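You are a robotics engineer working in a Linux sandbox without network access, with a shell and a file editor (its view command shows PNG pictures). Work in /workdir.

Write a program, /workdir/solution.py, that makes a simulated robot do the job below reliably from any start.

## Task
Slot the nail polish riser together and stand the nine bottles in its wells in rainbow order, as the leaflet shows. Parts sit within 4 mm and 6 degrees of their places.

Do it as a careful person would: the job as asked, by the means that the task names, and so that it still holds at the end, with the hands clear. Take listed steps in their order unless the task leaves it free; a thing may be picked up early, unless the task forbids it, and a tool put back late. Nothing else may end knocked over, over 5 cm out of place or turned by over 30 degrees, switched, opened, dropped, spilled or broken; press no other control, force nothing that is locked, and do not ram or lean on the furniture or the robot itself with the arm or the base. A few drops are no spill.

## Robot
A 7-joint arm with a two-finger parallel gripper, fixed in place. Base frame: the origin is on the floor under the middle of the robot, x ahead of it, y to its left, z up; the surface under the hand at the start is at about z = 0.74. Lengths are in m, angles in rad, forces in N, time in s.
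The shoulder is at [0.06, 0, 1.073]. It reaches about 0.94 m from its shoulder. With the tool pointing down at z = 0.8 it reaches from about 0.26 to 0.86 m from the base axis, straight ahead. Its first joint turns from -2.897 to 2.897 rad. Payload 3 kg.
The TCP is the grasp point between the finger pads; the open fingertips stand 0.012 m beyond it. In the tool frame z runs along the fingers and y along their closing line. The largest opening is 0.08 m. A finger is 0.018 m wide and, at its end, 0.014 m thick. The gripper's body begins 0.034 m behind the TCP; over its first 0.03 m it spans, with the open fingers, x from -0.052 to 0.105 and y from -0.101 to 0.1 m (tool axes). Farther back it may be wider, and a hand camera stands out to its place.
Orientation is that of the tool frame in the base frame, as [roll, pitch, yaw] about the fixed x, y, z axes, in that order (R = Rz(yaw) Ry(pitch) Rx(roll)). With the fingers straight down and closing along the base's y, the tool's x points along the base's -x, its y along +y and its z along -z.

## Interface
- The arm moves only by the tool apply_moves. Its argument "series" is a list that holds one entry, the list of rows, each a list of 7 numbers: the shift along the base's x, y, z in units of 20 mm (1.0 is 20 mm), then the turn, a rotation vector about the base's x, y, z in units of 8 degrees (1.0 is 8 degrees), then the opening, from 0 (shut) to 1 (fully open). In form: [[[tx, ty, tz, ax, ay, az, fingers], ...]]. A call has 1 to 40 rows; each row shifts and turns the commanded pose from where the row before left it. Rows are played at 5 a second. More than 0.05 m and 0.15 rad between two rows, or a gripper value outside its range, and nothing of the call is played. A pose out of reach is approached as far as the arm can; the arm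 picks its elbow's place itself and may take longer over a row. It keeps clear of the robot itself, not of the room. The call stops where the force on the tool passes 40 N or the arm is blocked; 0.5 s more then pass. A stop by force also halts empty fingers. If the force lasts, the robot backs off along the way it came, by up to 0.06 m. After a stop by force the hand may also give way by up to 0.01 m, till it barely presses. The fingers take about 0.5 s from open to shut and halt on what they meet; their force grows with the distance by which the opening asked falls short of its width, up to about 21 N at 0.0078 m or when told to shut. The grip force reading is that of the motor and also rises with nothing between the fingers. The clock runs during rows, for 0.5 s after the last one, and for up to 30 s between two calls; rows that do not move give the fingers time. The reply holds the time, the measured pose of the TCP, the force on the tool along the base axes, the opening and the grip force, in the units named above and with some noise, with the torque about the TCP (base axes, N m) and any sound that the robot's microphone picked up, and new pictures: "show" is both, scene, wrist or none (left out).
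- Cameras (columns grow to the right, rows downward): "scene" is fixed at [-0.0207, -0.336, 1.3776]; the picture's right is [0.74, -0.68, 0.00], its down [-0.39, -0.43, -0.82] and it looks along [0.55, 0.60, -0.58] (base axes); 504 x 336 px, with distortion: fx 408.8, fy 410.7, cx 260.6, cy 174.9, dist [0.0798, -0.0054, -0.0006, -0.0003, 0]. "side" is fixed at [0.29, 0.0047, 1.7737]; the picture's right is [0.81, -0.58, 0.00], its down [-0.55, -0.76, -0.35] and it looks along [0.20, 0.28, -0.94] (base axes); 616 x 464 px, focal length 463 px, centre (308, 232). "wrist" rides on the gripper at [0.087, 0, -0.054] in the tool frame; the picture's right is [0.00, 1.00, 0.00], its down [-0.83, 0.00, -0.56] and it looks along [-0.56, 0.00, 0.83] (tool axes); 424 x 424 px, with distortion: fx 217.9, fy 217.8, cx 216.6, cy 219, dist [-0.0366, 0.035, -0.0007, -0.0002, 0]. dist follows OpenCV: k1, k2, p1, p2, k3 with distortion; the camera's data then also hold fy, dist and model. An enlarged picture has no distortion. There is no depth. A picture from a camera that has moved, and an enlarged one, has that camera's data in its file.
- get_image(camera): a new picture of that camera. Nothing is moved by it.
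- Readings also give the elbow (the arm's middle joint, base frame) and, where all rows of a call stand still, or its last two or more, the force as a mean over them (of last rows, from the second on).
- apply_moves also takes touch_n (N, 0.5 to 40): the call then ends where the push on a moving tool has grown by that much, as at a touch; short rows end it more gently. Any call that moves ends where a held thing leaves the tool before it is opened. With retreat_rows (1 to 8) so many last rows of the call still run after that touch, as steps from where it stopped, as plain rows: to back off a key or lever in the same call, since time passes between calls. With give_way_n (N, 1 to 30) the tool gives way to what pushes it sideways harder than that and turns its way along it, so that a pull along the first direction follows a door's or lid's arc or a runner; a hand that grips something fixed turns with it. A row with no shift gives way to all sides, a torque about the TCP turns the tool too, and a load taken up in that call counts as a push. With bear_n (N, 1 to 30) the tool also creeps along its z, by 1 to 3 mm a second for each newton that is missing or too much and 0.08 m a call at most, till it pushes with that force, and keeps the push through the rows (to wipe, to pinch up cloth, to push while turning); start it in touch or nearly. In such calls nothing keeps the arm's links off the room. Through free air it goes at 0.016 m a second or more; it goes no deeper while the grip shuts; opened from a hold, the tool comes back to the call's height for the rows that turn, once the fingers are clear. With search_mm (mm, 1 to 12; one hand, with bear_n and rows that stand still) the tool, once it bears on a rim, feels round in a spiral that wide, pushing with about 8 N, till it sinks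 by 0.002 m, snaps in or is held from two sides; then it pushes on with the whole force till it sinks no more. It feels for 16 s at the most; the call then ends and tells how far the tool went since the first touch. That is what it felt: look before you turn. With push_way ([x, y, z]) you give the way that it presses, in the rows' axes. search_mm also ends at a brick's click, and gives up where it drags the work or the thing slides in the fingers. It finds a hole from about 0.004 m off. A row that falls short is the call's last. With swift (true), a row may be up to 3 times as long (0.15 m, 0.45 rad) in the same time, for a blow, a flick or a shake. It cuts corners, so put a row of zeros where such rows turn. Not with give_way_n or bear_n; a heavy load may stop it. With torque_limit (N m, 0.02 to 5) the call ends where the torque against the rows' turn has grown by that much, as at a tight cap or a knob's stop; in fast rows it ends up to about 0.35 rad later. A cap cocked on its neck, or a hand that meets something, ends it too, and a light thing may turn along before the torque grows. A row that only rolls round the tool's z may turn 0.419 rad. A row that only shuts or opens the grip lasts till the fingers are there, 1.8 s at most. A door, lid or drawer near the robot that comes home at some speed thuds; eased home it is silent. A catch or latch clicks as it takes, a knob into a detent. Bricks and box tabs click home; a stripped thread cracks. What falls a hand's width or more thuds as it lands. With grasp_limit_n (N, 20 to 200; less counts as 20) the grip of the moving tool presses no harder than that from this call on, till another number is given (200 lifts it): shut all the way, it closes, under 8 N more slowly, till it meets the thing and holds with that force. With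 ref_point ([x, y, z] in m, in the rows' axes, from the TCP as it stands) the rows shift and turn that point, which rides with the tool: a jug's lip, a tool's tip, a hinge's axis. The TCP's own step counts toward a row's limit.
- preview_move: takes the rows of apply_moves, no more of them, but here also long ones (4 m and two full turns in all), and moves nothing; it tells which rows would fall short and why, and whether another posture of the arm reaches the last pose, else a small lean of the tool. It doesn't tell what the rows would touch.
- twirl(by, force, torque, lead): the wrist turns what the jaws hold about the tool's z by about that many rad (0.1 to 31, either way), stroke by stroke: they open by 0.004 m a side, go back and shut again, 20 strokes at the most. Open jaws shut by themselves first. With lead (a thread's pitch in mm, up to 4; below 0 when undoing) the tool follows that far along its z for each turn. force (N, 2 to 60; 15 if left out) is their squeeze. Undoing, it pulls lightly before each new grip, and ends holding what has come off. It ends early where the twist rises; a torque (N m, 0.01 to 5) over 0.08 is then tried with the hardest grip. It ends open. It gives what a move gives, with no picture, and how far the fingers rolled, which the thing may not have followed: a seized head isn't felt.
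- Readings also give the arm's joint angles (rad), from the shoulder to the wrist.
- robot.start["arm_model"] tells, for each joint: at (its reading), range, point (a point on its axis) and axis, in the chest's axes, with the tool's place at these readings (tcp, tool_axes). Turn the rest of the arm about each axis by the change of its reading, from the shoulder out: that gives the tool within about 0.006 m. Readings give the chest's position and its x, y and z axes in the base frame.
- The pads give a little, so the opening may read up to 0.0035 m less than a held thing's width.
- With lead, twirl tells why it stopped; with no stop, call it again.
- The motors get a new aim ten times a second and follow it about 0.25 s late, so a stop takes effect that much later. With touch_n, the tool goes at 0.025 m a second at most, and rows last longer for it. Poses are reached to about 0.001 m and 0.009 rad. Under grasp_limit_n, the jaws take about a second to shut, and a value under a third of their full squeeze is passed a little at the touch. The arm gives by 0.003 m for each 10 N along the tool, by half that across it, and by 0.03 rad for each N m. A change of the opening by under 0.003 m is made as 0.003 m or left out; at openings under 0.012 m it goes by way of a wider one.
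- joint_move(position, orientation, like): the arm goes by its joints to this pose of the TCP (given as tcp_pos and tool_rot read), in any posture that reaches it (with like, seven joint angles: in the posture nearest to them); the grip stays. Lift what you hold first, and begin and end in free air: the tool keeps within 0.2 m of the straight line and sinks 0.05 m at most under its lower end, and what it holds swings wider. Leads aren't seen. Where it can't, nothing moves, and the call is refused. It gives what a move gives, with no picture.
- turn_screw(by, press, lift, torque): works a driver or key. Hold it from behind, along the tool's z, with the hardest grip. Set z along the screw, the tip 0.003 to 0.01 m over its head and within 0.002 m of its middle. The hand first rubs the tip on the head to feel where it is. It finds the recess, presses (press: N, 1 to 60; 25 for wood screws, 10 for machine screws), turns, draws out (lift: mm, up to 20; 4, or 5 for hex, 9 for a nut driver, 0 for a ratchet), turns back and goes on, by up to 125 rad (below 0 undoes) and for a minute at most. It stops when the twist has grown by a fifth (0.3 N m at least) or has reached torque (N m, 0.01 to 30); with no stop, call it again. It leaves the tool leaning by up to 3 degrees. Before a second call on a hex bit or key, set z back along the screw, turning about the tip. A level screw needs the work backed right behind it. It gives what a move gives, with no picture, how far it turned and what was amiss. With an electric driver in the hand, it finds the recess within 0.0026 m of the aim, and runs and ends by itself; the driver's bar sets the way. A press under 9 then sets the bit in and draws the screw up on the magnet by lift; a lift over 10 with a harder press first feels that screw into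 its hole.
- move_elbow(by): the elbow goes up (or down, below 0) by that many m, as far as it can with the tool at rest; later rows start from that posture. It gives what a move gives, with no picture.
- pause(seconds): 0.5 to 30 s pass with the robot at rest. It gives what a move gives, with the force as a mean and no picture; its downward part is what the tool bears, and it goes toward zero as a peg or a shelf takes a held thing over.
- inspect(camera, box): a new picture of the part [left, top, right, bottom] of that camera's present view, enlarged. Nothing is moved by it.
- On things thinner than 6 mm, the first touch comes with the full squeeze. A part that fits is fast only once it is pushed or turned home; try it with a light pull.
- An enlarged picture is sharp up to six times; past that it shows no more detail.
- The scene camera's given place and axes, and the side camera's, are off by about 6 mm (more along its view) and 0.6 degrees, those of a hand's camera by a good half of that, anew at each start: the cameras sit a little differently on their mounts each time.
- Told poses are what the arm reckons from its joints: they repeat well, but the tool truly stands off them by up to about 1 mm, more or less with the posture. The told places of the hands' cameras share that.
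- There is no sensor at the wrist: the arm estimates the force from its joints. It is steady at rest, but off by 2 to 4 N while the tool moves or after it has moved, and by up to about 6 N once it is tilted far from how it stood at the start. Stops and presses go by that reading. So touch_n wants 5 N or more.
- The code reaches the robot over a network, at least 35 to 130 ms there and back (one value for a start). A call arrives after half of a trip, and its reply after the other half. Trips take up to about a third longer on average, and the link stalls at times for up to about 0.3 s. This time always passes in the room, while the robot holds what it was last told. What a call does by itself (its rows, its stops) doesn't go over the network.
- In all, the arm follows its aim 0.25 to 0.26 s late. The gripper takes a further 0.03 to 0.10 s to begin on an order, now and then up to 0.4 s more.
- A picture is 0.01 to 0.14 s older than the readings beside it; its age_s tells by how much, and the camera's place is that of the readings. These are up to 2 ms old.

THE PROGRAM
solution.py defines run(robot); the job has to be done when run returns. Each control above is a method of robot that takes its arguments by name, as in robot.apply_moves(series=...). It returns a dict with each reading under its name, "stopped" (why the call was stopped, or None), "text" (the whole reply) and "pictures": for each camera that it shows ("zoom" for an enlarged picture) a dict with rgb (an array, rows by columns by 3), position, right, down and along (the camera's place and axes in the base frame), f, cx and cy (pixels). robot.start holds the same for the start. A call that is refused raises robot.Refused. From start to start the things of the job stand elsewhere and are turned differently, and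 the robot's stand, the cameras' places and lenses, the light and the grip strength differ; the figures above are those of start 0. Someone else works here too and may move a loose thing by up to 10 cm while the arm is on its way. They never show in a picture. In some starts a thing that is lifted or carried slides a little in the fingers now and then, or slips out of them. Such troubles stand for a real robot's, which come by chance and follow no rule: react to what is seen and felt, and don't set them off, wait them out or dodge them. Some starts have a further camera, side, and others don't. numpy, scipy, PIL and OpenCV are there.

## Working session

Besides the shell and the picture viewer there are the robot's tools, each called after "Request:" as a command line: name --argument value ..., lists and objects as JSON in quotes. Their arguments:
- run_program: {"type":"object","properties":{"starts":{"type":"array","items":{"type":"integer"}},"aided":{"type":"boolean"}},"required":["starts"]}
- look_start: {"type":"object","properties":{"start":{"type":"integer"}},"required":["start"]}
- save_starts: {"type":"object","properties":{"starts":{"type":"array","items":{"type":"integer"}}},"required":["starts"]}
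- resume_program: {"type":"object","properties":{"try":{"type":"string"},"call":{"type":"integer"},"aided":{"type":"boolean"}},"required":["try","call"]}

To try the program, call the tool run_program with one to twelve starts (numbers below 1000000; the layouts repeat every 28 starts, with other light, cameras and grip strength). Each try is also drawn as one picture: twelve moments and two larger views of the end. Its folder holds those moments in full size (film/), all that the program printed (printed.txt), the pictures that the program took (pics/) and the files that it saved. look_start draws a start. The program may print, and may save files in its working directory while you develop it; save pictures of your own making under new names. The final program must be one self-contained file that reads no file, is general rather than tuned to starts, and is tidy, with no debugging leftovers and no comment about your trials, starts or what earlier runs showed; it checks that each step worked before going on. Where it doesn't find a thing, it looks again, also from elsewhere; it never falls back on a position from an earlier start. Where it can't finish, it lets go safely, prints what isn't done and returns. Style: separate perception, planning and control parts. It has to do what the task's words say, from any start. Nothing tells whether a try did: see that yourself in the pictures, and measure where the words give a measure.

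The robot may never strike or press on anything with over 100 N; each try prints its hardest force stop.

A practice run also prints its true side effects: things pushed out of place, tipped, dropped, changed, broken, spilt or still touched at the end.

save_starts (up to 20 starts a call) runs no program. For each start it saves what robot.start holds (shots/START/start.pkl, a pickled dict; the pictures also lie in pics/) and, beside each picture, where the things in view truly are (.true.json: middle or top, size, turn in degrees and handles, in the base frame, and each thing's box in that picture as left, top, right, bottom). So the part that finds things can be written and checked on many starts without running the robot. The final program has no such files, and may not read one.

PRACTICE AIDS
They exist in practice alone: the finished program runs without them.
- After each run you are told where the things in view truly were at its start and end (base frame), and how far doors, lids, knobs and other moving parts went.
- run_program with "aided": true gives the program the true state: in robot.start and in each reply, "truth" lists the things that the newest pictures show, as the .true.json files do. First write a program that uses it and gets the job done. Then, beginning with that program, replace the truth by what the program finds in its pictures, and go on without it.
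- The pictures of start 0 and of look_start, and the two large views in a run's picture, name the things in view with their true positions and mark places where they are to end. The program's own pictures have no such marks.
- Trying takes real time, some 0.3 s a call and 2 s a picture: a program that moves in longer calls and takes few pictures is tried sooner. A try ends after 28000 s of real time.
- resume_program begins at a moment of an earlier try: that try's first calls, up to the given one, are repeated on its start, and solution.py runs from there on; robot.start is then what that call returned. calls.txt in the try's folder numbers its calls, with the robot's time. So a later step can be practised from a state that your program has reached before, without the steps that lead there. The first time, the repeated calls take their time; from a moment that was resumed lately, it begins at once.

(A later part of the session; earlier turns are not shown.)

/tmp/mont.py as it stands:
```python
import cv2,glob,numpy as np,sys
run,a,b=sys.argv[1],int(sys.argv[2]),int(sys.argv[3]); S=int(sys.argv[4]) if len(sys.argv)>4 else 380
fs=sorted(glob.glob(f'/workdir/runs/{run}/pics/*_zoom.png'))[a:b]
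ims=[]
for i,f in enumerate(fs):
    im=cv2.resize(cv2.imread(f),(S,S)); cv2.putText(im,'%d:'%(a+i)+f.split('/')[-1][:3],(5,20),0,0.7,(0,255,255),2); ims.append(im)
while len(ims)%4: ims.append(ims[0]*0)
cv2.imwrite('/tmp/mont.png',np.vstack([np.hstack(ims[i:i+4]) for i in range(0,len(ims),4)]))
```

Request:
run_program --starts '[192,193,194,195,196,197,198,199,200,201,202,203]'

```text
start 192: the program ran to its end; ended at 556 s after 282 calls; force stops 0; side effects: none; picture: runs/042_start192/film.png
truly, at the start (base frame, m): riser base middle [0.474, 0.151, 0.755], turned 7.0 degrees; stepped side panel middle [0.567, -0.221, 0.803], turned -90.0 degrees; stepped side panel middle [0.567, -0.269, 0.803], turned -90.0 degrees; riser shelf middle [0.438, 0.444, 0.753], turned 119.0 degrees; riser shelf middle [0.588, 0.42, 0.756], turned -90.0 degrees; riser shelf middle [0.665, 0.42, 0.756], turned -90.0 degrees; polish bottle middle [0.528, -0.032, 0.787], turned -161.0 degrees; polish bottle middle [0.629, -0.156, 0.787], turned -90.0 degrees; polish bottle middle [0.396, 0.001, 0.779], turned 141.0 degrees; polish bottle middle [0.567, -0.156, 0.787], turned -90.0 degrees; polish bottle middle [0.615, -0.026, 0.787], turned -139.0 degrees; polish bottle middle [0.462, 0.0, 0.779], turned 31.0 degrees; polish bottle middle [0.429, -0.088, 0.779], turned 163.0 degrees; polish bottle middle [0.505, -0.156, 0.787], turned -90.0 degrees; polish bottle middle [0.629, -0.094, 0.787], turned -90.0 degrees; panel holder middle [0.577, -0.245, 0.756], turned -90.0 degrees
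truly, at the end (base frame, m): riser base middle [0.474, 0.151, 0.755], turned 7.0 degrees; stepped side panel middle [0.367, 0.138, 0.798], turned 7.0 degrees; stepped side panel middle [0.575, 0.164, 0.809], turned 7.0 degrees; riser shelf middle [0.463, 0.201, 0.845], turned -173.0 degrees; riser shelf middle [0.47, 0.151, 0.815], turned -173.0 degrees; riser shelf middle [0.479, 0.101, 0.786], turned 7.0 degrees; polish bottle middle [0.402, 0.194, 0.879], turned -150.0 degrees; polish bottle middle [0.461, 0.202, 0.882], turned -39.0 degrees; polish bottle middle [0.521, 0.209, 0.885], turned 148.0 degrees; polish bottle middle [0.409, 0.145, 0.849], turned -23.0 degrees; polish bottle middle [0.468, 0.152, 0.852], turned -54.0 degrees; polish bottle middle [0.528, 0.159, 0.856], turned -21.0 degrees; polish bottle middle [0.418, 0.095, 0.82], turned 106.0 degrees; polish bottle middle [0.477, 0.101, 0.823], turned 9.0 degrees; polish bottle middle [0.537, 0.109, 0.826], turned -119.0 degrees; beige felt board middle [0.66, 0.14, 0.744], turned -90.0 degrees
The riser is built and the nine bottles stand in rainbow order.

start 193: the program ran to its end; ended at 505 s after 262 calls; force stops 0; side effects: none; picture: runs/042_start193/film.png
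truly, at the start (base frame, m): riser base middle [0.658, 0.258, 0.756], turned 93.0 degrees; stepped side panel middle [0.567, -0.121, 0.803], turned -90.0 degrees; stepped side panel middle [0.567, -0.169, 0.803], turned -90.0 degrees; riser shelf middle [0.441, 0.422, 0.753], turned -131.0 degrees; riser shelf middle [0.588, 0.52, 0.756], turned -90.0 degrees; riser shelf middle [0.665, 0.52, 0.756], turned -90.0 degrees; polish bottle middle [0.423, 0.113, 0.779], turned 111.0 degrees; polish bottle middle [0.37, -0.034, 0.779], turned 75.0 degrees; polish bottle middle [0.51, 0.038, 0.787], turned -159.0 degrees; polish bottle middle [0.571, 0.019, 0.787], turned 152.0 degrees; polish bottle middle [0.527, 0.14, 0.787], turned 153.0 degrees; polish bottle middle [0.58, 0.072, 0.787], turned -104.0 degrees; polish bottle middle [0.382, 0.06, 0.779], turned 4.0 degrees; polish bottle middle [0.544, -0.042, 0.787], turned -33.0 degrees; polish bottle middle [0.629, 0.006, 0.787], turned -90.0 degrees; panel holder middle [0.577, -0.145, 0.756], turned -90.0 degrees
truly, at the end (base frame, m): riser base middle [0.658, 0.258, 0.756], turned 93.0 degrees; stepped side panel middle [0.654, 0.363, 0.804], turned -87.0 degrees; stepped side panel middle [0.664, 0.153, 0.804], turned -87.0 degrees; riser shelf middle [0.609, 0.255, 0.786], turned -87.0 degrees; riser shelf middle [0.659, 0.258, 0.816], turned -87.0 degrees; riser shelf middle [0.709, 0.26, 0.846], turned -87.0 degrees; polish bottle middle [0.706, 0.32, 0.883], turned 25.0 degrees; polish bottle middle [0.709, 0.259, 0.883], turned -8.0 degrees; polish bottle middle [0.713, 0.2, 0.883], turned 124.0 degrees; polish bottle middle [0.657, 0.318, 0.853], turned 78.0 degrees; polish bottle middle [0.659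, 0.258, 0.853], turned 141.0 degrees; polish bottle middle [0.663, 0.198, 0.853], turned -124.0 degrees; polish bottle middle [0.607, 0.315, 0.823], turned 148.0 degrees; polish bottle middle [0.61, 0.255, 0.823], turned -26.0 degrees; polish bottle middle [0.612, 0.195, 0.823], turned -103.0 degrees; beige felt board middle [0.66, 0.24, 0.744], turned -90.0 degrees
The riser is built and the nine bottles stand in rainbow order.

start 194: the program ran to its end; ended at 506 s after 264 calls; force stops 0; side effects: none; picture: runs/042_start194/film.png
truly, at the start (base frame, m): riser base middle [0.64, 0.243, 0.756], turned 176.0 degrees; stepped side panel middle [0.567, -0.121, 0.803], turned -90.0 degrees; stepped side panel middle [0.567, -0.169, 0.803], turned -90.0 degrees; riser shelf middle [0.545, 0.479, 0.756], turned -106.0 degrees; riser shelf middle [0.36, 0.406, 0.748], turned -81.0 degrees; riser shelf middle [0.698, 0.477, 0.756], turned 122.0 degrees; polish bottle middle [0.412, 0.123, 0.779], turned -5.0 degrees; polish bottle middle [0.629, -0.056, 0.787], turned -90.0 degrees; polish bottle middle [0.435, -0.028, 0.779], turned -95.0 degrees; polish bottle middle [0.567, -0.056, 0.787], turned -90.0 degrees; polish bottle middle [0.597, 0.115, 0.787], turned -76.0 degrees; polish bottle middle [0.429, 0.035, 0.779], turned -169.0 degrees; polish bottle middle [0.525, 0.062, 0.787], turned -58.0 degrees; polish bottle middle [0.499, -0.064, 0.787], turned -48.0 degrees; polish bottle middle [0.629, 0.006, 0.787], turned -90.0 degrees; panel holder middle [0.577, -0.145, 0.756], turned -90.0 degrees
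truly, at the end (base frame, m): riser base middle [0.64, 0.243, 0.756], turned 176.0 degrees; stepped side panel middle [0.745, 0.235, 0.804], turned -4.0 degrees; stepped side panel middle [0.536, 0.25, 0.804], turned -4.0 degrees; riser shelf middle [0.638, 0.193, 0.786], turned -4.0 degrees; riser shelf middle [0.641, 0.242, 0.816], turned 176.0 degrees; riser shelf middle [0.645, 0.293, 0.846], turned -4.0 degrees; polish bottle middle [0.586, 0.297, 0.883], turned -40.0 degrees; polish bottle middle [0.645, 0.293, 0.883], turned -74.0 degrees; polish bottle middle [0.705, 0.289, 0.883], turned -81.0 degrees; polish bottle middle [0.582, 0.246, 0.853], turned -43.0 degrees; polish bottle middle [0.642, 0.242, 0.853], turned -2.0 degrees; polish bottle middle [0.701, 0.238, 0.853], turned 137.0 degrees; polish bottle middle [0.579, 0.197, 0.823], turned -38.0 degrees; polish bottle middle [0.638, 0.193, 0.823], turned 30.0 degrees; polish bottle middle [0.699, 0.189, 0.823], turned -19.0 degrees; beige felt board middle [0.66, 0.24, 0.744], turned -90.0 degrees
The riser is built and the nine bottles stand in rainbow order.

start 195: the program ran to its end; ended at 509 s after 265 calls; force stops 0; side effects: none; picture: runs/042_start195/film.png
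truly, at the start (base frame, m): riser base middle [0.274, 0.479, 0.756], turned -138.0 degrees; stepped side panel middle [0.582, 0.283, 0.803], turned -45.0 degrees; stepped side panel middle [0.615, 0.248, 0.803], turned -45.0 degrees; riser shelf middle [0.091, 0.699, 0.756], turned -45.0 degrees; riser shelf middle [0.146, 0.754, 0.756], turned -45.0 degrees; riser shelf middle [0.202, 0.83, 0.756], turned -61.0 degrees; polish bottle middle [0.292, 0.284, 0.779], turned -167.0 degrees; polish bottle middle [0.58, 0.372, 0.787], turned -45.0 degrees; polish bottle middle [0.499, 0.454, 0.787], turned 156.0 degrees; polish bottle middle [0.536, 0.329, 0.787], turned -45.0 degrees; polish bottle middle [0.512, 0.281, 0.787], turned 133.0 degrees; polish bottle middle [0.352, 0.334, 0.779], turned 119.0 degrees; polish bottle middle [0.496, 0.355, 0.787], turned 37.0 degrees; polish bottle middle [0.464, 0.403, 0.787], turned 63.0 degrees; polish bottle middle [0.536, 0.416, 0.787], turned -45.0 degrees; beige felt board middle [0.394, 0.605, 0.744], turned -45.0 degrees
truly, at the end (base frame, m): riser base middle [0.274, 0.48, 0.756], turned -138.0 degrees; stepped side panel middle [0.352, 0.55, 0.804], turned 42.0 degrees; stepped side panel middle [0.195, 0.41, 0.804], turned 42.0 degrees; riser shelf middle [0.273, 0.48, 0.816], turned -138.0 degrees; riser shelf middle [0.307, 0.443, 0.786], turned -138.0 degrees; riser shelf middle [0.24, 0.517, 0.846], turned -138.0 degrees; polish bottle middle [0.195, 0.478, 0.883], turned -171.0 degrees; polish bottle middle [0.241, 0.517, 0.883], turned -7.0 degrees; polish bottle middle [0.285, 0.558, 0.883], turned 81.0 degrees; polish bottle middle [0.229, 0.44, 0.853], turned 25.0 degrees; polish bottle middle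 [0.274, 0.48, 0.853], turned -140.0 degrees; polish bottle middle [0.32, 0.52, 0.853], turned -167.0 degrees; polish bottle middle [0.263, 0.404, 0.823], turned 88.0 degrees; polish bottle middle [0.307, 0.444, 0.823], turned 107.0 degrees; polish bottle middle [0.354, 0.483, 0.823], turned 32.0 degrees; beige felt board middle [0.394, 0.605, 0.744], turned -45.0 degrees
The riser is built and the nine bottles stand in rainbow order.

start 196: the program ran to its end; ended at 561 s after 284 calls; force stops 0; side effects: none; picture: runs/042_start196/film.png
truly, at the start (base frame, m): riser base middle [0.606, 0.251, 0.756], turned 173.0 degrees; stepped side panel middle [0.567, -0.121, 0.803], turned -90.0 degrees; stepped side panel middle [0.567, -0.169, 0.803], turned -90.0 degrees; riser shelf middle [0.444, 0.522, 0.754], turned -46.0 degrees; riser shelf middle [0.588, 0.52, 0.756], turned -90.0 degrees; riser shelf middle [0.693, 0.495, 0.756], turned -83.0 degrees; polish bottle middle [0.582, 0.012, 0.787], turned -7.0 degrees; polish bottle middle [0.618, -0.065, 0.787], turned 116.0 degrees; polish bottle middle [0.518, 0.016, 0.787], turned -48.0 degrees; polish bottle middle [0.643, 0.064, 0.787], turned 34.0 degrees; polish bottle middle [0.363, 0.127, 0.779], turned 13.0 degrees; polish bottle middle [0.405, -0.026, 0.779], turned 70.0 degrees; polish bottle middle [0.521, -0.073, 0.787], turned 105.0 degrees; polish bottle middle [0.392, 0.037, 0.779], turned 112.0 degrees; polish bottle middle [0.629, 0.006, 0.787], turned -90.0 degrees; beige felt board middle [0.66, 0.24, 0.744], turned -90.0 degrees
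truly, at the end (base frame, m): riser base middle [0.606, 0.251, 0.756], turned 173.0 degrees; stepped side panel middle [0.502, 0.263, 0.804], turned -7.0 degrees; stepped side panel middle [0.711, 0.238, 0.804], turned -7.0 degrees; riser shelf middle [0.607, 0.25, 0.816], turned -7.0 degrees; riser shelf middle [0.601, 0.201, 0.786], turned 173.0 degrees; riser shelf middle [0.613, 0.3, 0.846], turned 173.0 degrees; polish bottle middle [0.554, 0.307, 0.883], turned -30.0 degrees; polish bottle middle [0.614, 0.299, 0.883], turned 147.0 degrees; polish bottle middle [0.673, 0.292, 0.883], turned -57.0 degrees; polish bottle middle [0.548, 0.256, 0.853], turned 51.0 degrees; polish bottle middle [0.608, 0.249, 0.853], turned -133.0 degrees; polish bottle middle [0.666, 0.242, 0.853], turned 22.0 degrees; polish bottle middle [0.541, 0.208, 0.823], turned 152.0 degrees; polish bottle middle [0.602, 0.201, 0.823], turned 25.0 degrees; polish bottle middle [0.661, 0.194, 0.823], turned -7.0 degrees; beige felt board middle [0.66, 0.24, 0.744], turned -90.0 degrees
Setback: stopped in row 4: the held thing left the tool; the commanded pose is now the measured one
Setback: stopped in row 3: the held thing left the tool; the commanded pose is now the measured one
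The riser is built and the nine bottles stand in rainbow order.

start 197: the program ran to its end; ended at 612 s after 294 calls; force stops 0; side effects: none; picture: runs/042_start197/film.png
truly, at the start (base frame, m): riser base middle [0.645, 0.214, 0.756], turned 178.0 degrees; stepped side panel middle [0.617, -0.171, 0.803], turned -90.0 degrees; stepped side panel middle [0.617, -0.219, 0.803], turned -90.0 degrees; riser shelf middle [0.478, 0.421, 0.753], turned -20.0 degrees; riser shelf middle [0.638, 0.47, 0.756], turned -90.0 degrees; riser shelf middle [0.715, 0.47, 0.756], turned -90.0 degrees; polish bottle middle [0.463, -0.003, 0.779], turned 178.0 degrees; polish bottle middle [0.608, -0.119, 0.787], turned -58.0 degrees; polish bottle middle [0.682, 0.025, 0.787], turned -164.0 degrees; polish bottle middle [0.381, -0.011, 0.779], turned -2.0 degrees; polish bottle middle [0.417, 0.076, 0.779], turned 13.0 degrees; polish bottle middle [0.617, -0.042, 0.787], turned -45.0 degrees; polish bottle middle [0.658, 0.092, 0.787], turned 92.0 degrees; polish bottle middle [0.683, -0.032, 0.787], turned 21.0 degrees; polish bottle middle [0.558, 0.028, 0.787], turned -26.0 degrees
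truly, at the end (base frame, m): riser base middle [0.645, 0.214, 0.756], turned 178.0 degrees; stepped side panel middle [0.541, 0.218, 0.804], turned -2.0 degrees; stepped side panel middle [0.75, 0.211, 0.804], turned -2.0 degrees; riser shelf middle [0.645, 0.164, 0.786], turned 178.0 degrees; riser shelf middle [0.646, 0.215, 0.816], turned 178.0 degrees; riser shelf middle [0.647, 0.265, 0.846], turned -2.0 degrees; polish bottle middle [0.588, 0.266, 0.883], turned 177.0 degrees; polish bottle middle [0.647, 0.264, 0.883], turned -48.0 degrees; polish bottle middle [0.708, 0.263, 0.883], turned 117.0 degrees; polish bottle middle [0.587, 0.217, 0.853], turned -138.0 degrees; polish bottle middle [0.646, 0.215, 0.853], turned -104.0 degrees; polish bottle middle [0.706, 0.213, 0.853], turned 17.0 degrees; polish bottle middle [0.585, 0.166, 0.823], turned 98.0 degrees; polish bottle middle [0.646, 0.164, 0.823], turned 97.0 degrees; polish bottle middle [0.706, 0.163, 0.823], turned 57.0 degrees; beige felt board middle [0.71, 0.19, 0.744], turned -90.0 degrees
Setback: stopped in row 4: the held thing left the tool; the commanded pose is now the measured one
Setback: stopped in row 3: the held thing left the tool; the commanded pose is now the measured one
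The riser is built and the nine bottles stand in rainbow order.

start 198: the program ran to its end; ended at 527 s after 264 calls; force stops 0; side effects: none; picture: runs/042_start198/film.png
truly, at the start (base frame, m): riser base middle [0.622, 0.306, 0.756], turned -167.0 degrees; stepped side panel middle [0.567, -0.071, 0.803], turned -90.0 degrees; stepped side panel middle [0.567, -0.119, 0.803], turned -90.0 degrees; riser shelf middle [0.447, 0.565, 0.754], turned 125.0 degrees; riser shelf middle [0.588, 0.57, 0.756], turned -90.0 degrees; riser shelf middle [0.665, 0.57, 0.756], turned -90.0 degrees; polish bottle middle [0.34, 0.11, 0.779], turned 138.0 degrees; polish bottle middle [0.632, 0.024, 0.787], turned -123.0 degrees; polish bottle middle [0.505, 0.118, 0.787], turned -90.0 degrees; polish bottle middle [0.567, -0.006, 0.787], turned -90.0 degrees; polish bottle middle [0.629, 0.118, 0.787], turned -90.0 degrees; polish bottle middle [0.409, 0.066, 0.779], turned -70.0 degrees; polish bottle middle [0.556, 0.103, 0.787], turned 175.0 degrees; polish bottle middle [0.51, -0.02, 0.787], turned -99.0 degrees; polish bottle middle [0.431, 0.125, 0.779], turned 65.0 degrees
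truly, at the end (base frame, m): riser base middle [0.622, 0.306, 0.756], turned -167.0 degrees; stepped side panel middle [0.52, 0.282, 0.804], turned 13.0 degrees; stepped side panel middle [0.725, 0.329, 0.804], turned 13.0 degrees; riser shelf middle [0.623, 0.306, 0.816], turned 13.0 degrees; riser shelf middle [0.634, 0.257, 0.786], turned -167.0 degrees; riser shelf middle [0.612, 0.354, 0.846], turned 13.0 degrees; polish bottle middle [0.554, 0.342, 0.883], turned 133.0 degrees; polish bottle middle [0.613, 0.355, 0.883], turned -112.0 degrees; polish bottle middle [0.671, 0.367, 0.883], turned -60.0 degrees; polish bottle middle [0.566, 0.292, 0.853], turned -17.0 degrees; polish bottle middle [0.624, 0.306, 0.853], turned -42.0 degrees; polish bottle middle [0.683, 0.32, 0.853], turned -111.0 degrees; polish bottle middle [0.576, 0.244, 0.823], turned -137.0 degrees; polish bottle middle [0.634, 0.257, 0.823], turned -10.0 degrees; polish bottle middle [0.694, 0.269, 0.823], turned -13.0 degrees; beige felt board middle [0.66, 0.29, 0.744], turned -90.0 degrees
The riser is built and the nine bottles stand in rainbow order.

start 199: the program ran to its end; ended at 543 s after 280 calls; force stops 0; side effects: none; picture: runs/042_start199/film.png
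truly, at the start (base frame, m): riser base middle [0.584, 0.236, 0.756], turned -177.0 degrees; stepped side panel middle [0.617, -0.121, 0.803], turned -90.0 degrees; stepped side panel middle [0.617, -0.169, 0.803], turned -90.0 degrees; riser shelf middle [0.451, 0.5, 0.748], turned -82.0 degrees; riser shelf middle [0.638, 0.52, 0.756], turned -90.0 degrees; riser shelf middle [0.715, 0.52, 0.756], turned -90.0 degrees; polish bottle middle [0.617, 0.006, 0.787], turned -90.0 degrees; polish bottle middle [0.679, -0.056, 0.787], turned -90.0 degrees; polish bottle middle [0.555, 0.068, 0.787], turned -90.0 degrees; polish bottle middle [0.58, -0.058, 0.787], turned 93.0 degrees; polish bottle middle [0.439, 0.024, 0.779], turned -33.0 degrees; polish bottle middle [0.555, 0.006, 0.787], turned -90.0 degrees; polish bottle middle [0.635, 0.069, 0.787], turned 163.0 degrees; polish bottle middle [0.466, 0.079, 0.779], turned 108.0 degrees; polish bottle middle [0.679, 0.006, 0.787], turned -90.0 degrees; panel holder middle [0.627, -0.145, 0.756], turned -90.0 degrees
truly, at the end (base frame, m): riser base middle [0.584, 0.236, 0.756], turned -177.0 degrees; stepped side panel middle [0.689, 0.243, 0.804], turned 3.0 degrees; stepped side panel middle [0.48, 0.23, 0.804], turned 3.0 degrees; riser shelf middle [0.588, 0.186, 0.786], turned -176.0 degrees; riser shelf middle [0.585, 0.237, 0.816], turned -177.0 degrees; riser shelf middle [0.582, 0.287, 0.846], turned 3.0 degrees; polish bottle middle [0.523, 0.282, 0.883], turned -73.0 degrees; polish bottle middle [0.583, 0.286, 0.883], turned -53.0 degrees; polish bottle middle [0.643, 0.29, 0.883], turned -123.0 degrees; polish bottle middle [0.526, 0.234, 0.853], turned 147.0 degrees; polish bottle middle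 [0.586, 0.237, 0.853], turned -78.0 degrees; polish bottle middle [0.646, 0.24, 0.853], turned -27.0 degrees; polish bottle middle [0.529, 0.183, 0.823], turned -170.0 degrees; polish bottle middle [0.589, 0.186, 0.823], turned 161.0 degrees; polish bottle middle [0.648, 0.191, 0.823], turned -43.0 degrees; beige felt board middle [0.71, 0.24, 0.744], turned -90.0 degrees
Setback: stopped in row 11: the force on the tool changed by as much as was asked; the commanded pose now lies on the row's line, as far along as the tool got
Setback: shelf 3 is no longer where it was
The riser is built and the nine bottles stand in rainbow order.

start 200: the program ran to its end; ended at 625 s after 301 calls; force stops 0; side effects: none; picture: runs/042_start200/film.png
truly, at the start (base frame, m): riser base middle [0.577, 0.29, 0.756], turned -90.0 degrees; stepped side panel middle [0.567, -0.071, 0.803], turned -90.0 degrees; stepped side panel middle [0.567, -0.119, 0.803], turned -90.0 degrees; riser shelf middle [0.388, 0.511, 0.748], turned 72.0 degrees; riser shelf middle [0.585, 0.638, 0.756], turned -88.0 degrees; riser shelf middle [0.715, 0.579, 0.756], turned -117.0 degrees; polish bottle middle [0.372, 0.155, 0.779], turned -145.0 degrees; polish bottle middle [0.633, -0.023, 0.787], turned 22.0 degrees; polish bottle middle [0.421, 0.135, 0.755], turned -89.0 degrees; polish bottle middle [0.567, -0.006, 0.787], turned -90.0 degrees; polish bottle middle [0.465, 0.053, 0.779], turned -103.0 degrees; polish bottle middle [0.567, 0.081, 0.787], turned -95.0 degrees; polish bottle middle [0.373, 0.08, 0.779], turned 135.0 degrees; polish bottle middle [0.505, -0.006, 0.787], turned -90.0 degrees; polish bottle middle [0.624, 0.11, 0.787], turned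 -115.0 degrees
truly, at the end (base frame, m): riser base middle [0.577, 0.29, 0.756], turned -90.0 degrees; stepped side panel middle [0.577, 0.395, 0.804], turned -90.0 degrees; stepped side panel middle [0.577, 0.185, 0.804], turned -90.0 degrees; riser shelf middle [0.527, 0.289, 0.786], turned 90.0 degrees; riser shelf middle [0.577, 0.289, 0.816], turned -90.0 degrees; riser shelf middle [0.627, 0.289, 0.846], turned -90.0 degrees; polish bottle middle [0.626, 0.349, 0.883], turned 117.0 degrees; polish bottle middle [0.627, 0.289, 0.883], turned -36.0 degrees; polish bottle middle [0.626, 0.229, 0.883], turned -146.0 degrees; polish bottle middle [0.577, 0.348, 0.853], turned -165.0 degrees; polish bottle middle [0.577, 0.289, 0.853], turned 157.0 degrees; polish bottle middle [0.578, 0.229, 0.853], turned -117.0 degrees; polish bottle middle [0.526, 0.349, 0.823], turned -86.0 degrees; polish bottle middle [0.528, 0.288, 0.823], turned -104.0 degrees; polish bottle middle [0.528, 0.228, 0.823], turned 177.0 degrees; beige felt board middle [0.66, 0.29, 0.744], turned -90.0 degrees
The riser is built and the nine bottles stand in rainbow order.

start 201: the program ran to its end; ended at 516 s after 264 calls; force stops 0; side effects: none; picture: runs/042_start201/film.png
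truly, at the start (base frame, m): riser base middle [0.536, 0.274, 0.756], turned 175.0 degrees; stepped side panel middle [0.567, -0.121, 0.803], turned -90.0 degrees; stepped side panel middle [0.567, -0.169, 0.803], turned -90.0 degrees; riser shelf middle [0.445, 0.53, 0.753], turned -123.0 degrees; riser shelf middle [0.588, 0.52, 0.756], turned -90.0 degrees; riser shelf middle [0.665, 0.52, 0.756], turned -90.0 degrees; polish bottle middle [0.573, 0.055, 0.787], turned -96.0 degrees; polish bottle middle [0.629, -0.056, 0.787], turned -90.0 degrees; polish bottle middle [0.467, 0.124, 0.779], turned -177.0 degrees; polish bottle middle [0.506, -0.032, 0.787], turned 118.0 degrees; polish bottle middle [0.629, 0.068, 0.787], turned -90.0 degrees; polish bottle middle [0.401, 0.13, 0.779], turned 37.0 degrees; polish bottle middle [0.343, 0.081, 0.779], turned 26.0 degrees; polish bottle middle [0.426, 0.019, 0.779], turned 121.0 degrees; polish bottle middle [0.629, 0.006, 0.787], turned -90.0 degrees; panel holder middle [0.577, -0.145, 0.756], turned -90.0 degrees
truly, at the end (base frame, m): riser base middle [0.536, 0.274, 0.756], turned 175.0 degrees; stepped side panel middle [0.641, 0.265, 0.804], turned -5.0 degrees; stepped side panel middle [0.432, 0.283, 0.804], turned -5.0 degrees; riser shelf middle [0.537, 0.274, 0.816], turned 175.0 degrees; riser shelf middle [0.531, 0.225, 0.786], turned 175.0 degrees; riser shelf middle [0.541, 0.324, 0.846], turned 175.0 degrees; polish bottle middle [0.483, 0.329, 0.883], turned -106.0 degrees; polish bottle middle [0.542, 0.324, 0.883], turned -61.0 degrees; polish bottle middle [0.602, 0.319, 0.883], turned 164.0 degrees; polish bottle middle [0.477, 0.281, 0.853], turned 162.0 degrees; polish bottle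 middle [0.537, 0.275, 0.853], turned 4.0 degrees; polish bottle middle [0.597, 0.269, 0.853], turned -46.0 degrees; polish bottle middle [0.471, 0.23, 0.823], turned -65.0 degrees; polish bottle middle [0.531, 0.225, 0.823], turned 9.0 degrees; polish bottle middle [0.591, 0.22, 0.823], turned -6.0 degrees; beige felt board middle [0.66, 0.24, 0.744], turned -90.0 degrees
The riser is built and the nine bottles stand in rainbow order.

start 202: the program ran to its end; ended at 562 s after 281 calls; force stops 0; side effects: none; picture: runs/042_start202/film.png
truly, at the start (base frame, m): riser base middle [0.577, 0.29, 0.756], turned -90.0 degrees; stepped side panel middle [0.567, -0.071, 0.803], turned -90.0 degrees; stepped side panel middle [0.567, -0.119, 0.803], turned -90.0 degrees; riser shelf middle [0.422, 0.49, 0.753], turned -161.0 degrees; riser shelf middle [0.588, 0.57, 0.756], turned -90.0 degrees; riser shelf middle [0.714, 0.547, 0.756], turned 96.0 degrees; polish bottle middle [0.381, 0.016, 0.779], turned 26.0 degrees; polish bottle middle [0.621, 0.025, 0.787], turned -89.0 degrees; polish bottle middle [0.499, 0.07, 0.787], turned -177.0 degrees; polish bottle middle [0.426, 0.084, 0.779], turned -52.0 degrees; polish bottle middle [0.629, 0.118, 0.787], turned -90.0 degrees; polish bottle middle [0.503, 0.015, 0.787], turned -19.0 degrees; polish bottle middle [0.567, 0.118, 0.787], turned -90.0 degrees; polish bottle middle [0.371, 0.168, 0.779], turned -95.0 degrees; polish bottle middle [0.554, 0.069, 0.787], turned -162.0 degrees
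truly, at the end (base frame, m): riser base middle [0.577, 0.29, 0.756], turned -90.0 degrees; stepped side panel middle [0.578, 0.395, 0.804], turned -90.0 degrees; stepped side panel middle [0.578, 0.185, 0.804], turned -90.0 degrees; riser shelf middle [0.577, 0.29, 0.816], turned 90.0 degrees; riser shelf middle [0.528, 0.289, 0.786], turned -90.0 degrees; riser shelf middle [0.628, 0.289, 0.846], turned 90.0 degrees; polish bottle middle [0.628, 0.349, 0.883], turned -66.0 degrees; polish bottle middle [0.628, 0.289, 0.883], turned -151.0 degrees; polish bottle middle [0.629, 0.229, 0.883], turned 71.0 degrees; polish bottle middle [0.578, 0.35, 0.853], turned 86.0 degrees; polish bottle middle [0.578, 0.289, 0.853], turned 170.0 degrees; polish bottle middle [0.577, 0.23, 0.853], turned -66.0 degrees; polish bottle middle [0.528, 0.348, 0.823], turned -176.0 degrees; polish bottle middle [0.528, 0.288, 0.823], turned 31.0 degrees; polish bottle middle [0.528, 0.228, 0.823], turned -153.0 degrees; beige felt board middle [0.66, 0.29, 0.744], turned -90.0 degrees
The riser is built and the nine bottles stand in rainbow order.

start 203: the program ran to its end; ended at 566 s after 276 calls; force stops 0; side effects: none; picture: runs/042_start203/film.png
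truly, at the start (base frame, m): riser base middle [0.592, 0.26, 0.756], turned 18.0 degrees; stepped side panel middle [0.567, -0.121, 0.803], turned -90.0 degrees; stepped side panel middle [0.567, -0.169, 0.803], turned -90.0 degrees; riser shelf middle [0.511, 0.52, 0.756], turned -90.0 degrees; riser shelf middle [0.604, 0.521, 0.756], turned 90.0 degrees; riser shelf middle [0.68, 0.561, 0.756], turned 85.0 degrees; polish bottle middle [0.567, 0.006, 0.787], turned -90.0 degrees; polish bottle middle [0.629, -0.056, 0.787], turned -90.0 degrees; polish bottle middle [0.556, -0.059, 0.787], turned -19.0 degrees; polish bottle middle [0.415, 0.103, 0.779], turned -91.0 degrees; polish bottle middle [0.594, 0.062, 0.787], turned -25.0 degrees; polish bottle middle [0.505, 0.006, 0.787], turned -90.0 degrees; polish bottle middle [0.418, 0.038, 0.779], turned -30.0 degrees; polish bottle middle [0.535, 0.075, 0.787], turned -109.0 degrees; polish bottle middle [0.629, 0.006, 0.787], turned -90.0 degrees; panel holder middle [0.577, -0.145, 0.756], turned -90.0 degrees
truly, at the end (base frame, m): riser base middle [0.592, 0.26, 0.756], turned 18.0 degrees; stepped side panel middle [0.492, 0.228, 0.804], turned 18.0 degrees; stepped side panel middle [0.692, 0.292, 0.804], turned 18.0 degrees; riser shelf middle [0.608, 0.212, 0.786], turned 18.0 degrees; riser shelf middle [0.593, 0.26, 0.816], turned 18.0 degrees; riser shelf middle [0.577, 0.308, 0.846], turned 18.0 degrees; polish bottle middle [0.52, 0.289, 0.883], turned -13.0 degrees; polish bottle middle [0.578, 0.308, 0.883], turned -38.0 degrees; polish bottle middle [0.635, 0.326, 0.883], turned 6.0 degrees; polish bottle middle [0.536, 0.243, 0.853], turned 122.0 degrees; polish bottle middle [0.594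, 0.261, 0.853], turned 47.0 degrees; polish bottle middle [0.651, 0.278, 0.853], turned 2.0 degrees; polish bottle middle [0.55, 0.193, 0.823], turned -151.0 degrees; polish bottle middle [0.608, 0.212, 0.823], turned -24.0 degrees; polish bottle middle [0.665, 0.23, 0.823], turned 2.0 degrees; beige felt board middle [0.66, 0.24, 0.744], turned -90.0 degrees
Setback: green is no longer where it was
The riser is built and the nine bottles stand in rainbow order.
```

Request:
save_starts --starts '[196,197,199,203]'

```text
shots/196: start.pkl, pics/000_scene.true.json, pics/000_wrist.true.json, pics/000_side.true.json
shots/197: start.pkl, pics/000_scene.true.json, pics/000_wrist.true.json, pics/000_side.true.json
shots/199: start.pkl, pics/000_scene.true.json, pics/000_wrist.true.json, pics/000_side.true.json
shots/203: start.pkl, pics/000_scene.true.json, pics/000_wrist.true.json, pics/000_side.true.json
```

```bash
cd /workdir; (for r in 196 199; do python dev/replay.py 042_start$r $r > /tmp/rep_$r.txt 2>&1; done) & (for r in 197 203; do python dev/replay.py 042_start$r $r > /tmp/rep_$r.txt 2>&1; done) & wait; for r in 196 197 199 203; do echo == $r; grep -B7 -A9 SETBACK runs/042_start$r/trace.txt | cut -c1-170; tail -2 runs/042_start$r/trace.txt | cut -c1-200; done
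```

```text
== 196
 112   236   riser True m 0.94 n 286 [-0.   0.1 -0.2  0.   0.1 -0. ] 
 112   236   measure shelf 2 True m 0.96 n 178 [ 0.2  0.2  0.1 -0.1  0.   0.1] 
 112   236 PICK orange -> orange cost 0.1 at [ 0.618 -0.067  0.788] tilt 0 pick [-6.  0. -0.] put [-7.  0.  0.] open 34 real 52s
 114   240   measure orange True m 0.95 n 138 [-0.1  0.2 -0.5  0.   0.   0. ] 
 116   245   measure orange True m 0.89 n 138 [-0.1 -0.1 -0.3  0.   0.   0. ] 
 118   247 PUT orange -> orange
 119   249    stop: slipped w 0.0 F None
 119   249 SETBACK slipped
 121   255 SETBACK the hand fell short
 121   255 Traceback (most recent call last):
  File "sol", line 2261, in run
  File "sol", line 2163, in run
  File "sol", line 2138, in work
  File "sol", line 2211, in g
  File "sol", line 2098, in step
  File "sol", line 2086, in search
  File "sol", line 1860, in search
  File "sol", line 1813, in views_of

 121   255 END real 53s cpu 53s mem 242
== 197
  64   158   riser True m 0.75 n 968 [ 0. -0.  0. -0. -0. -0.] 
  64   158 INSPECTED 2 views; base tilt 0.3  | left panel [ 0.6 -0.1  0.2 -0.6 -0.2  0.1] | right panel [ 0.1 -0.3  0.1 -0.3  0.   0. ] 2
  64   158 PICK shelf 3 -> bottom shelf cost 0.6 at [0.478 0.422 0.752] tilt 3 pick [-20.  -3.   1.] put [-2. -0.  0.] open 62 real 52s
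  66   170   measure shelf 3 True m 0.97 n 210 [-0.1 -0.4 -0.  -0.2 -0.2  0.2] 
  68   174   measure shelf 3 True m 0.94 n 164 [-0.1 -0.4  0.4 -0.3  0.1  0. ] 
  70   177 PUT shelf 3 -> bottom shelf
  71   179    stop: slipped w 0.0 F None
  71   179 SETBACK slipped
  73   187 SETBACK the hand fell short
  73   187 Traceback (most recent call last):
  File "sol", line 2261, in run
  File "sol", line 2163, in run
  File "sol", line 2138, in work
  File "sol", line 2211, in g
  File "sol", line 2098, in step
  File "sol", line 2086, in search
  File "sol", line 1860, in search
  File "sol", line 1813, in views_of

  73   187 END real 52s cpu 52s mem 236
== 199

  65   169 END real 46s cpu 46s mem 238
== 203
 191   391   hold True m 0.51 n 84 [0. 0. 0. 0. 0. 0.] 
 191   391   PRESS 7 height -0.3 [-0.5 -0.  -0.3 -0.2  0.2  0. ]
 194   395   riser True m 0.85 n 905 [-0.1 -0.4 -0.2 -0.1 -0.  -0.1] 
 194   395   measure teal True m 0.96 n 113 [ 0.  -1.   0.1 -0.1  0.1  0. ] 
 194   395 PICK green -> green cost 1.4 at [0.416 0.103 0.781] tilt 0 pick [209. -10.   0.] put [ 63. -10.  -0.] open 34 real 64s
 196   402   measure green True m 0.85 n 137 [-0.4  0.7 -0.9  0.   0.   0. ] 
 198   407   measure green False m 0.68 n 134 [0. 0. 0. 0. 0. 0.] 
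 198   407 SETBACK green is no longer where it was
 203   421 JOINT MOVE [0. 0. 0. 0. 0. 0. 0.] -> [0 0 0 0 0 0 0] None [0. 0. 0.] held None
 205   426   riser True m 0.82 n 1179 [-0.2  0.4 -0.3 -0.   0.1  0.1] 
 205   426 find -> missing []
 205   426 PICK green -> green cost 1.7 at [0.415 0.102 0.779] tilt 1 pick [209. -10.   0.] put [ 63. -10.   0.] open 34 real 71s
 208   443   measure green True m 0.84 n 139 [ 0.2  1.3 -0.1  0.   0.   0. ] 
 210   447   measure green True m 0.66 n 134 [ 0.1  0.2 -0.1  0.   0.   0. ] 
 212   450 PUT green -> green
 214   456   hold True m 0.83 n 103 [0. 0. 0. 0. 0. 0.] 
 214   456   riser True m 0.85 n 859 [ 0.2 -0.3 -0.   0.  -0.1 -0.2] 
 276   566 INSPECTED 2 views; base tilt 0.2  | left panel [ 0.6 -1.4  0.6 -1.  -0.6  0.3] | right panel [-1.  -1.7  1.2 -1.2  0.3 -0.3] | top shelf [ 0.5  0.4  0.5 -0.1 -0.3 -0.1] | middle shelf [ 0.5
 276   566 END real 83s cpu 83s mem 236
```

```bash
cd /workdir; f(){ awk -v a=$2 -v b=$3 '{ if (NR>=a && NR<=b) printf "%s:%s:%.1f  ", $1,substr($4,1,1),$2-p; p=$2}' runs/042_start$1/calls.txt; echo; }; f 196 112 160; f 197 64 120; f 199 56 100; for r in 196 197 199; do grep -c inspect runs/042_start$r/calls.txt; done; head -118 runs/042_start196/calls.txt | grep -c inspect; head -70 runs/042_start197/calls.txt | grep -c inspect; head -64 runs/042_start199/calls.txt | grep -c inspect; tail -22 runs/042_start199/trace.txt | cut -c1-170 | head -8;  grep -v "File\|\^" runs/042_start199/trace.txt | tail -12 | cut -c1-170; python /tmp/mont.py 042_start196 45 57 300
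```

```text
112:i:0.1  113:a:3.7  114:i:0.1  115:a:4.8  116:i:0.1  117:a:1.5  118:a:1.2  119:a:1.6  120:p:2.6  121:a:3.2  122:i:0.1  123:a:3.8  124:i:0.1  125:a:10.6  126:i:0.1  127:a:4.8  128:i:0.0  129:a:1.6  130:a:1.2  131:a:3.4  132:i:0.1  133:a:3.6  134:i:0.1  135:a:1.3  136:a:2.2  137:i:0.0  138:a:1.6  139:a:1.5  140:i:0.1  141:a:3.6  142:i:0.1  143:a:4.6  144:i:0.1  145:a:1.6  146:a:1.1  147:a:3.6  148:i:0.1  149:a:3.7  150:i:0.1  151:a:1.5  152:a:2.2  153:i:0.1  154:a:1.7  155:a:1.6  156:i:0.1  157:a:4.0  158:i:0.1  159:a:4.6  160:i:0.1  
64:i:0.1  65:a:11.7  66:i:0.1  67:a:4.5  68:i:0.2  69:a:1.6  70:a:1.2  71:a:1.4  72:p:2.6  73:a:5.3  74:i:0.1  75:a:3.3  76:j:1.5  77:a:3.1  78:i:0.1  79:a:16.2  80:i:0.1  81:a:5.2  82:i:0.1  83:a:4.6  84:i:0.1  85:a:1.6  86:a:1.2  87:a:7.8  88:i:0.1  89:a:3.3  90:i:0.1  91:a:1.2  92:a:2.6  93:i:0.2  94:a:1.5  95:a:1.6  96:i:0.1  97:a:6.1  98:i:0.1  99:a:3.1  100:i:0.1  101:a:6.7  102:i:0.1  103:a:4.6  104:i:0.1  105:a:1.5  106:a:1.2  107:a:4.3  108:i:0.1  109:a:3.4  110:i:0.1  111:a:1.2  112:a:2.7  113:i:0.1  114:a:1.5  115:a:1.6  116:i:0.1  117:a:5.3  118:i:0.1  119:a:4.5  120:i:0.1  
56:a:1.5  57:a:1.6  58:i:0.1  59:a:3.6  60:i:0.0  61:a:3.1  62:i:0.1  63:a:9.5  64:i:0.1  65:a:4.2  66:a:3.7  67:i:0.0  68:a:3.2  69:i:0.1  70:a:3.9  71:i:0.0  72:a:11.8  73:i:0.1  74:a:4.9  75:i:0.0  76:a:4.5  77:i:0.0  78:a:1.6  79:a:1.2  80:a:5.0  81:i:0.0  82:a:3.4  83:i:0.1  84:a:1.1  85:a:2.7  86:i:0.0  87:a:1.3  88:a:1.6  89:i:0.0  90:a:4.5  91:i:0.0  92:a:3.1  93:i:0.0  94:a:8.7  95:i:0.0  96:a:4.5  97:i:0.1  98:a:1.5  99:a:1.2  100:a:4.1  
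110
111
109
48
28
27
  65   169 Traceback (most recent call last):
  File "sol", line 2261, in run
  File "sol", line 2163, in run
  File "sol", line 2138, in work
  File "sol", line 2211, in g
  File "sol", line 2113, in step
  File "sol", line 2211, in g
  File "sol", line 2211, in g
  58   148   riser True m 0.95 n 57 [ 0.2 -0.1  0.   0.  -0.   0. ] 
  58   148   measure panel 2 True m 0.81 n 208 [ 0.7 -0.5  0.4 -0.1  0.1  0. ] 
  62   155   riser True m 0.73 n 948 [-0. -0. -0. -0.  0.  0.] 
  62   155 INSPECTED 2 views; base tilt 0.3  | left panel [ 0.3 -0.7  0.9 -0.2  0.3  0.3] | right panel [ 0.1  0.4  0.4  0.2 -0.  -0.1] 2
  62   155 PICK shelf 3 -> bottom shelf cost 0.1 at [0.451 0.501 0.747] tilt 1 pick [98. -0. -1.] put [ 4. -0.  0.] open 62 real 45s
  64   164   measure shelf 3 True m 0.93 n 186 [ 0.8  0.3  1.  -0.3 -0.2  0.1] 
  65   169 Traceback (most recent call last):
    t=s.check('inspect'); p=s.pic(); s.k+=1
    if s.k>=min(limit,len(pics)) or calls[s.n][3]!=name: raise RuntimeError('replay ends at call %d picture %d'%(s.n+1,s.k))
RuntimeError: replay ends at call 66 picture 27

  65   169 END real 46s cpu 46s mem 238
```

View /tmp/mont.png

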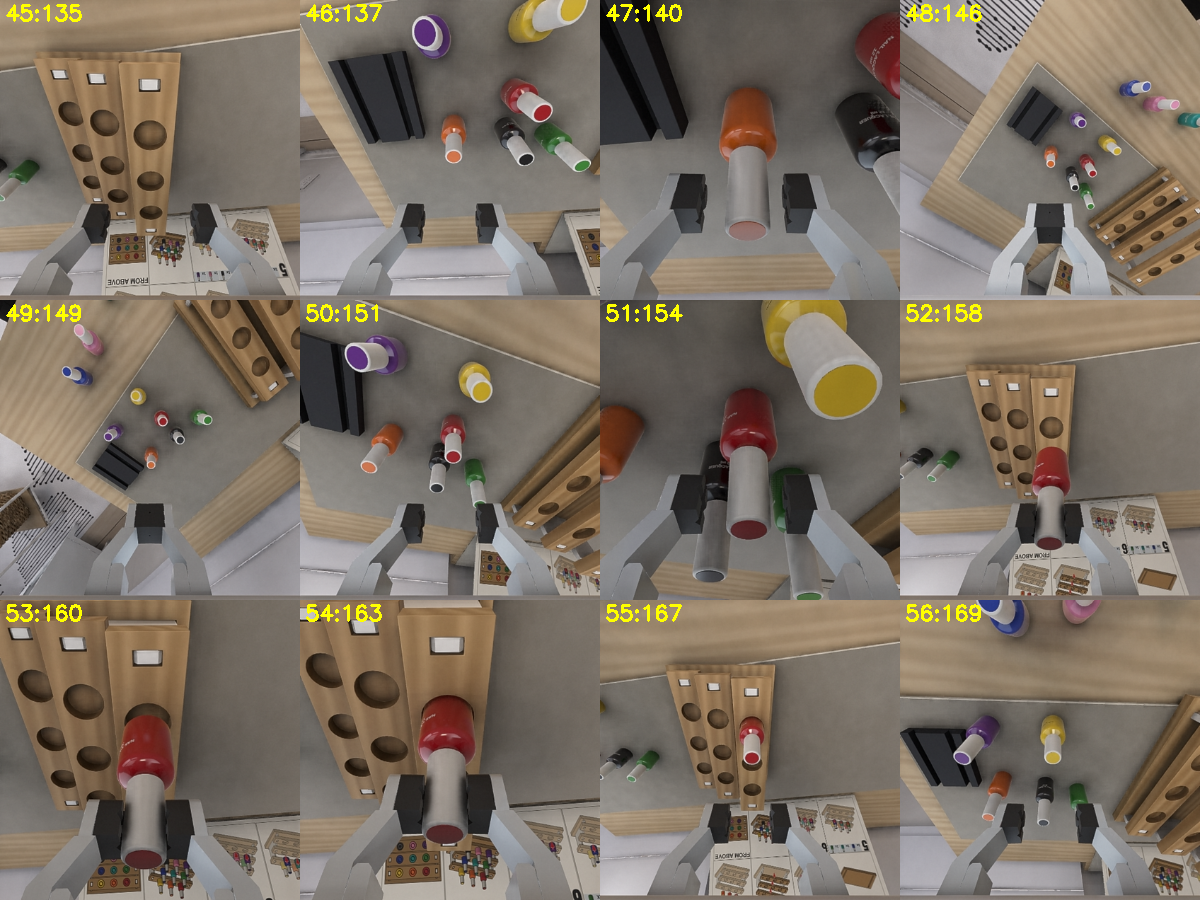

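```bash
cd /workdir; for r in 196 197; do for n in $(grep pause runs/042_start$r/calls.txt | cut -d' ' -f1); do echo $r call $n pic $(head -$n runs/042_start$r/calls.txt | grep -c inspect); done; done
python - <<'E'
import cv2,glob,numpy as np
def pics(r): return sorted(glob.glob(f'/workdir/runs/042_start{r}/pics/*_zoom.png'))
rows=[]
for r in (196,197):
    calls=[l.split() for l in open(f'/workdir/runs/042_start{r}/calls.txt')]
    ks=[sum(c[3]=='inspect' for c in calls[:i]) for i,c in enumerate(calls) if c[3]=='pause']
    for k in (ks[1:] if r==196 else ks): rows.append([(r,j) for j in (k-2,k-1,k,k+1)])
rows.append([(199,j) for j in (26,27,28,30)])
out=[]
for row in rows:
    ims=[]
    for r,j in row:
        im=cv2.resize(cv2.imread(pics(r)[j]),(320,320)); cv2.putText(im,f'{r}:{j}',(5,20),0,0.7,(0,255,255),2); ims.append(im)
    out.append(np.hstack(ims))
cv2.imwrite('/tmp/mont.png',np.vstack(out))
E
```

```text
196 call 120 pic 48
196 call 228 pic 88
197 call 72 pic 28
197 call 190 pic 71
```

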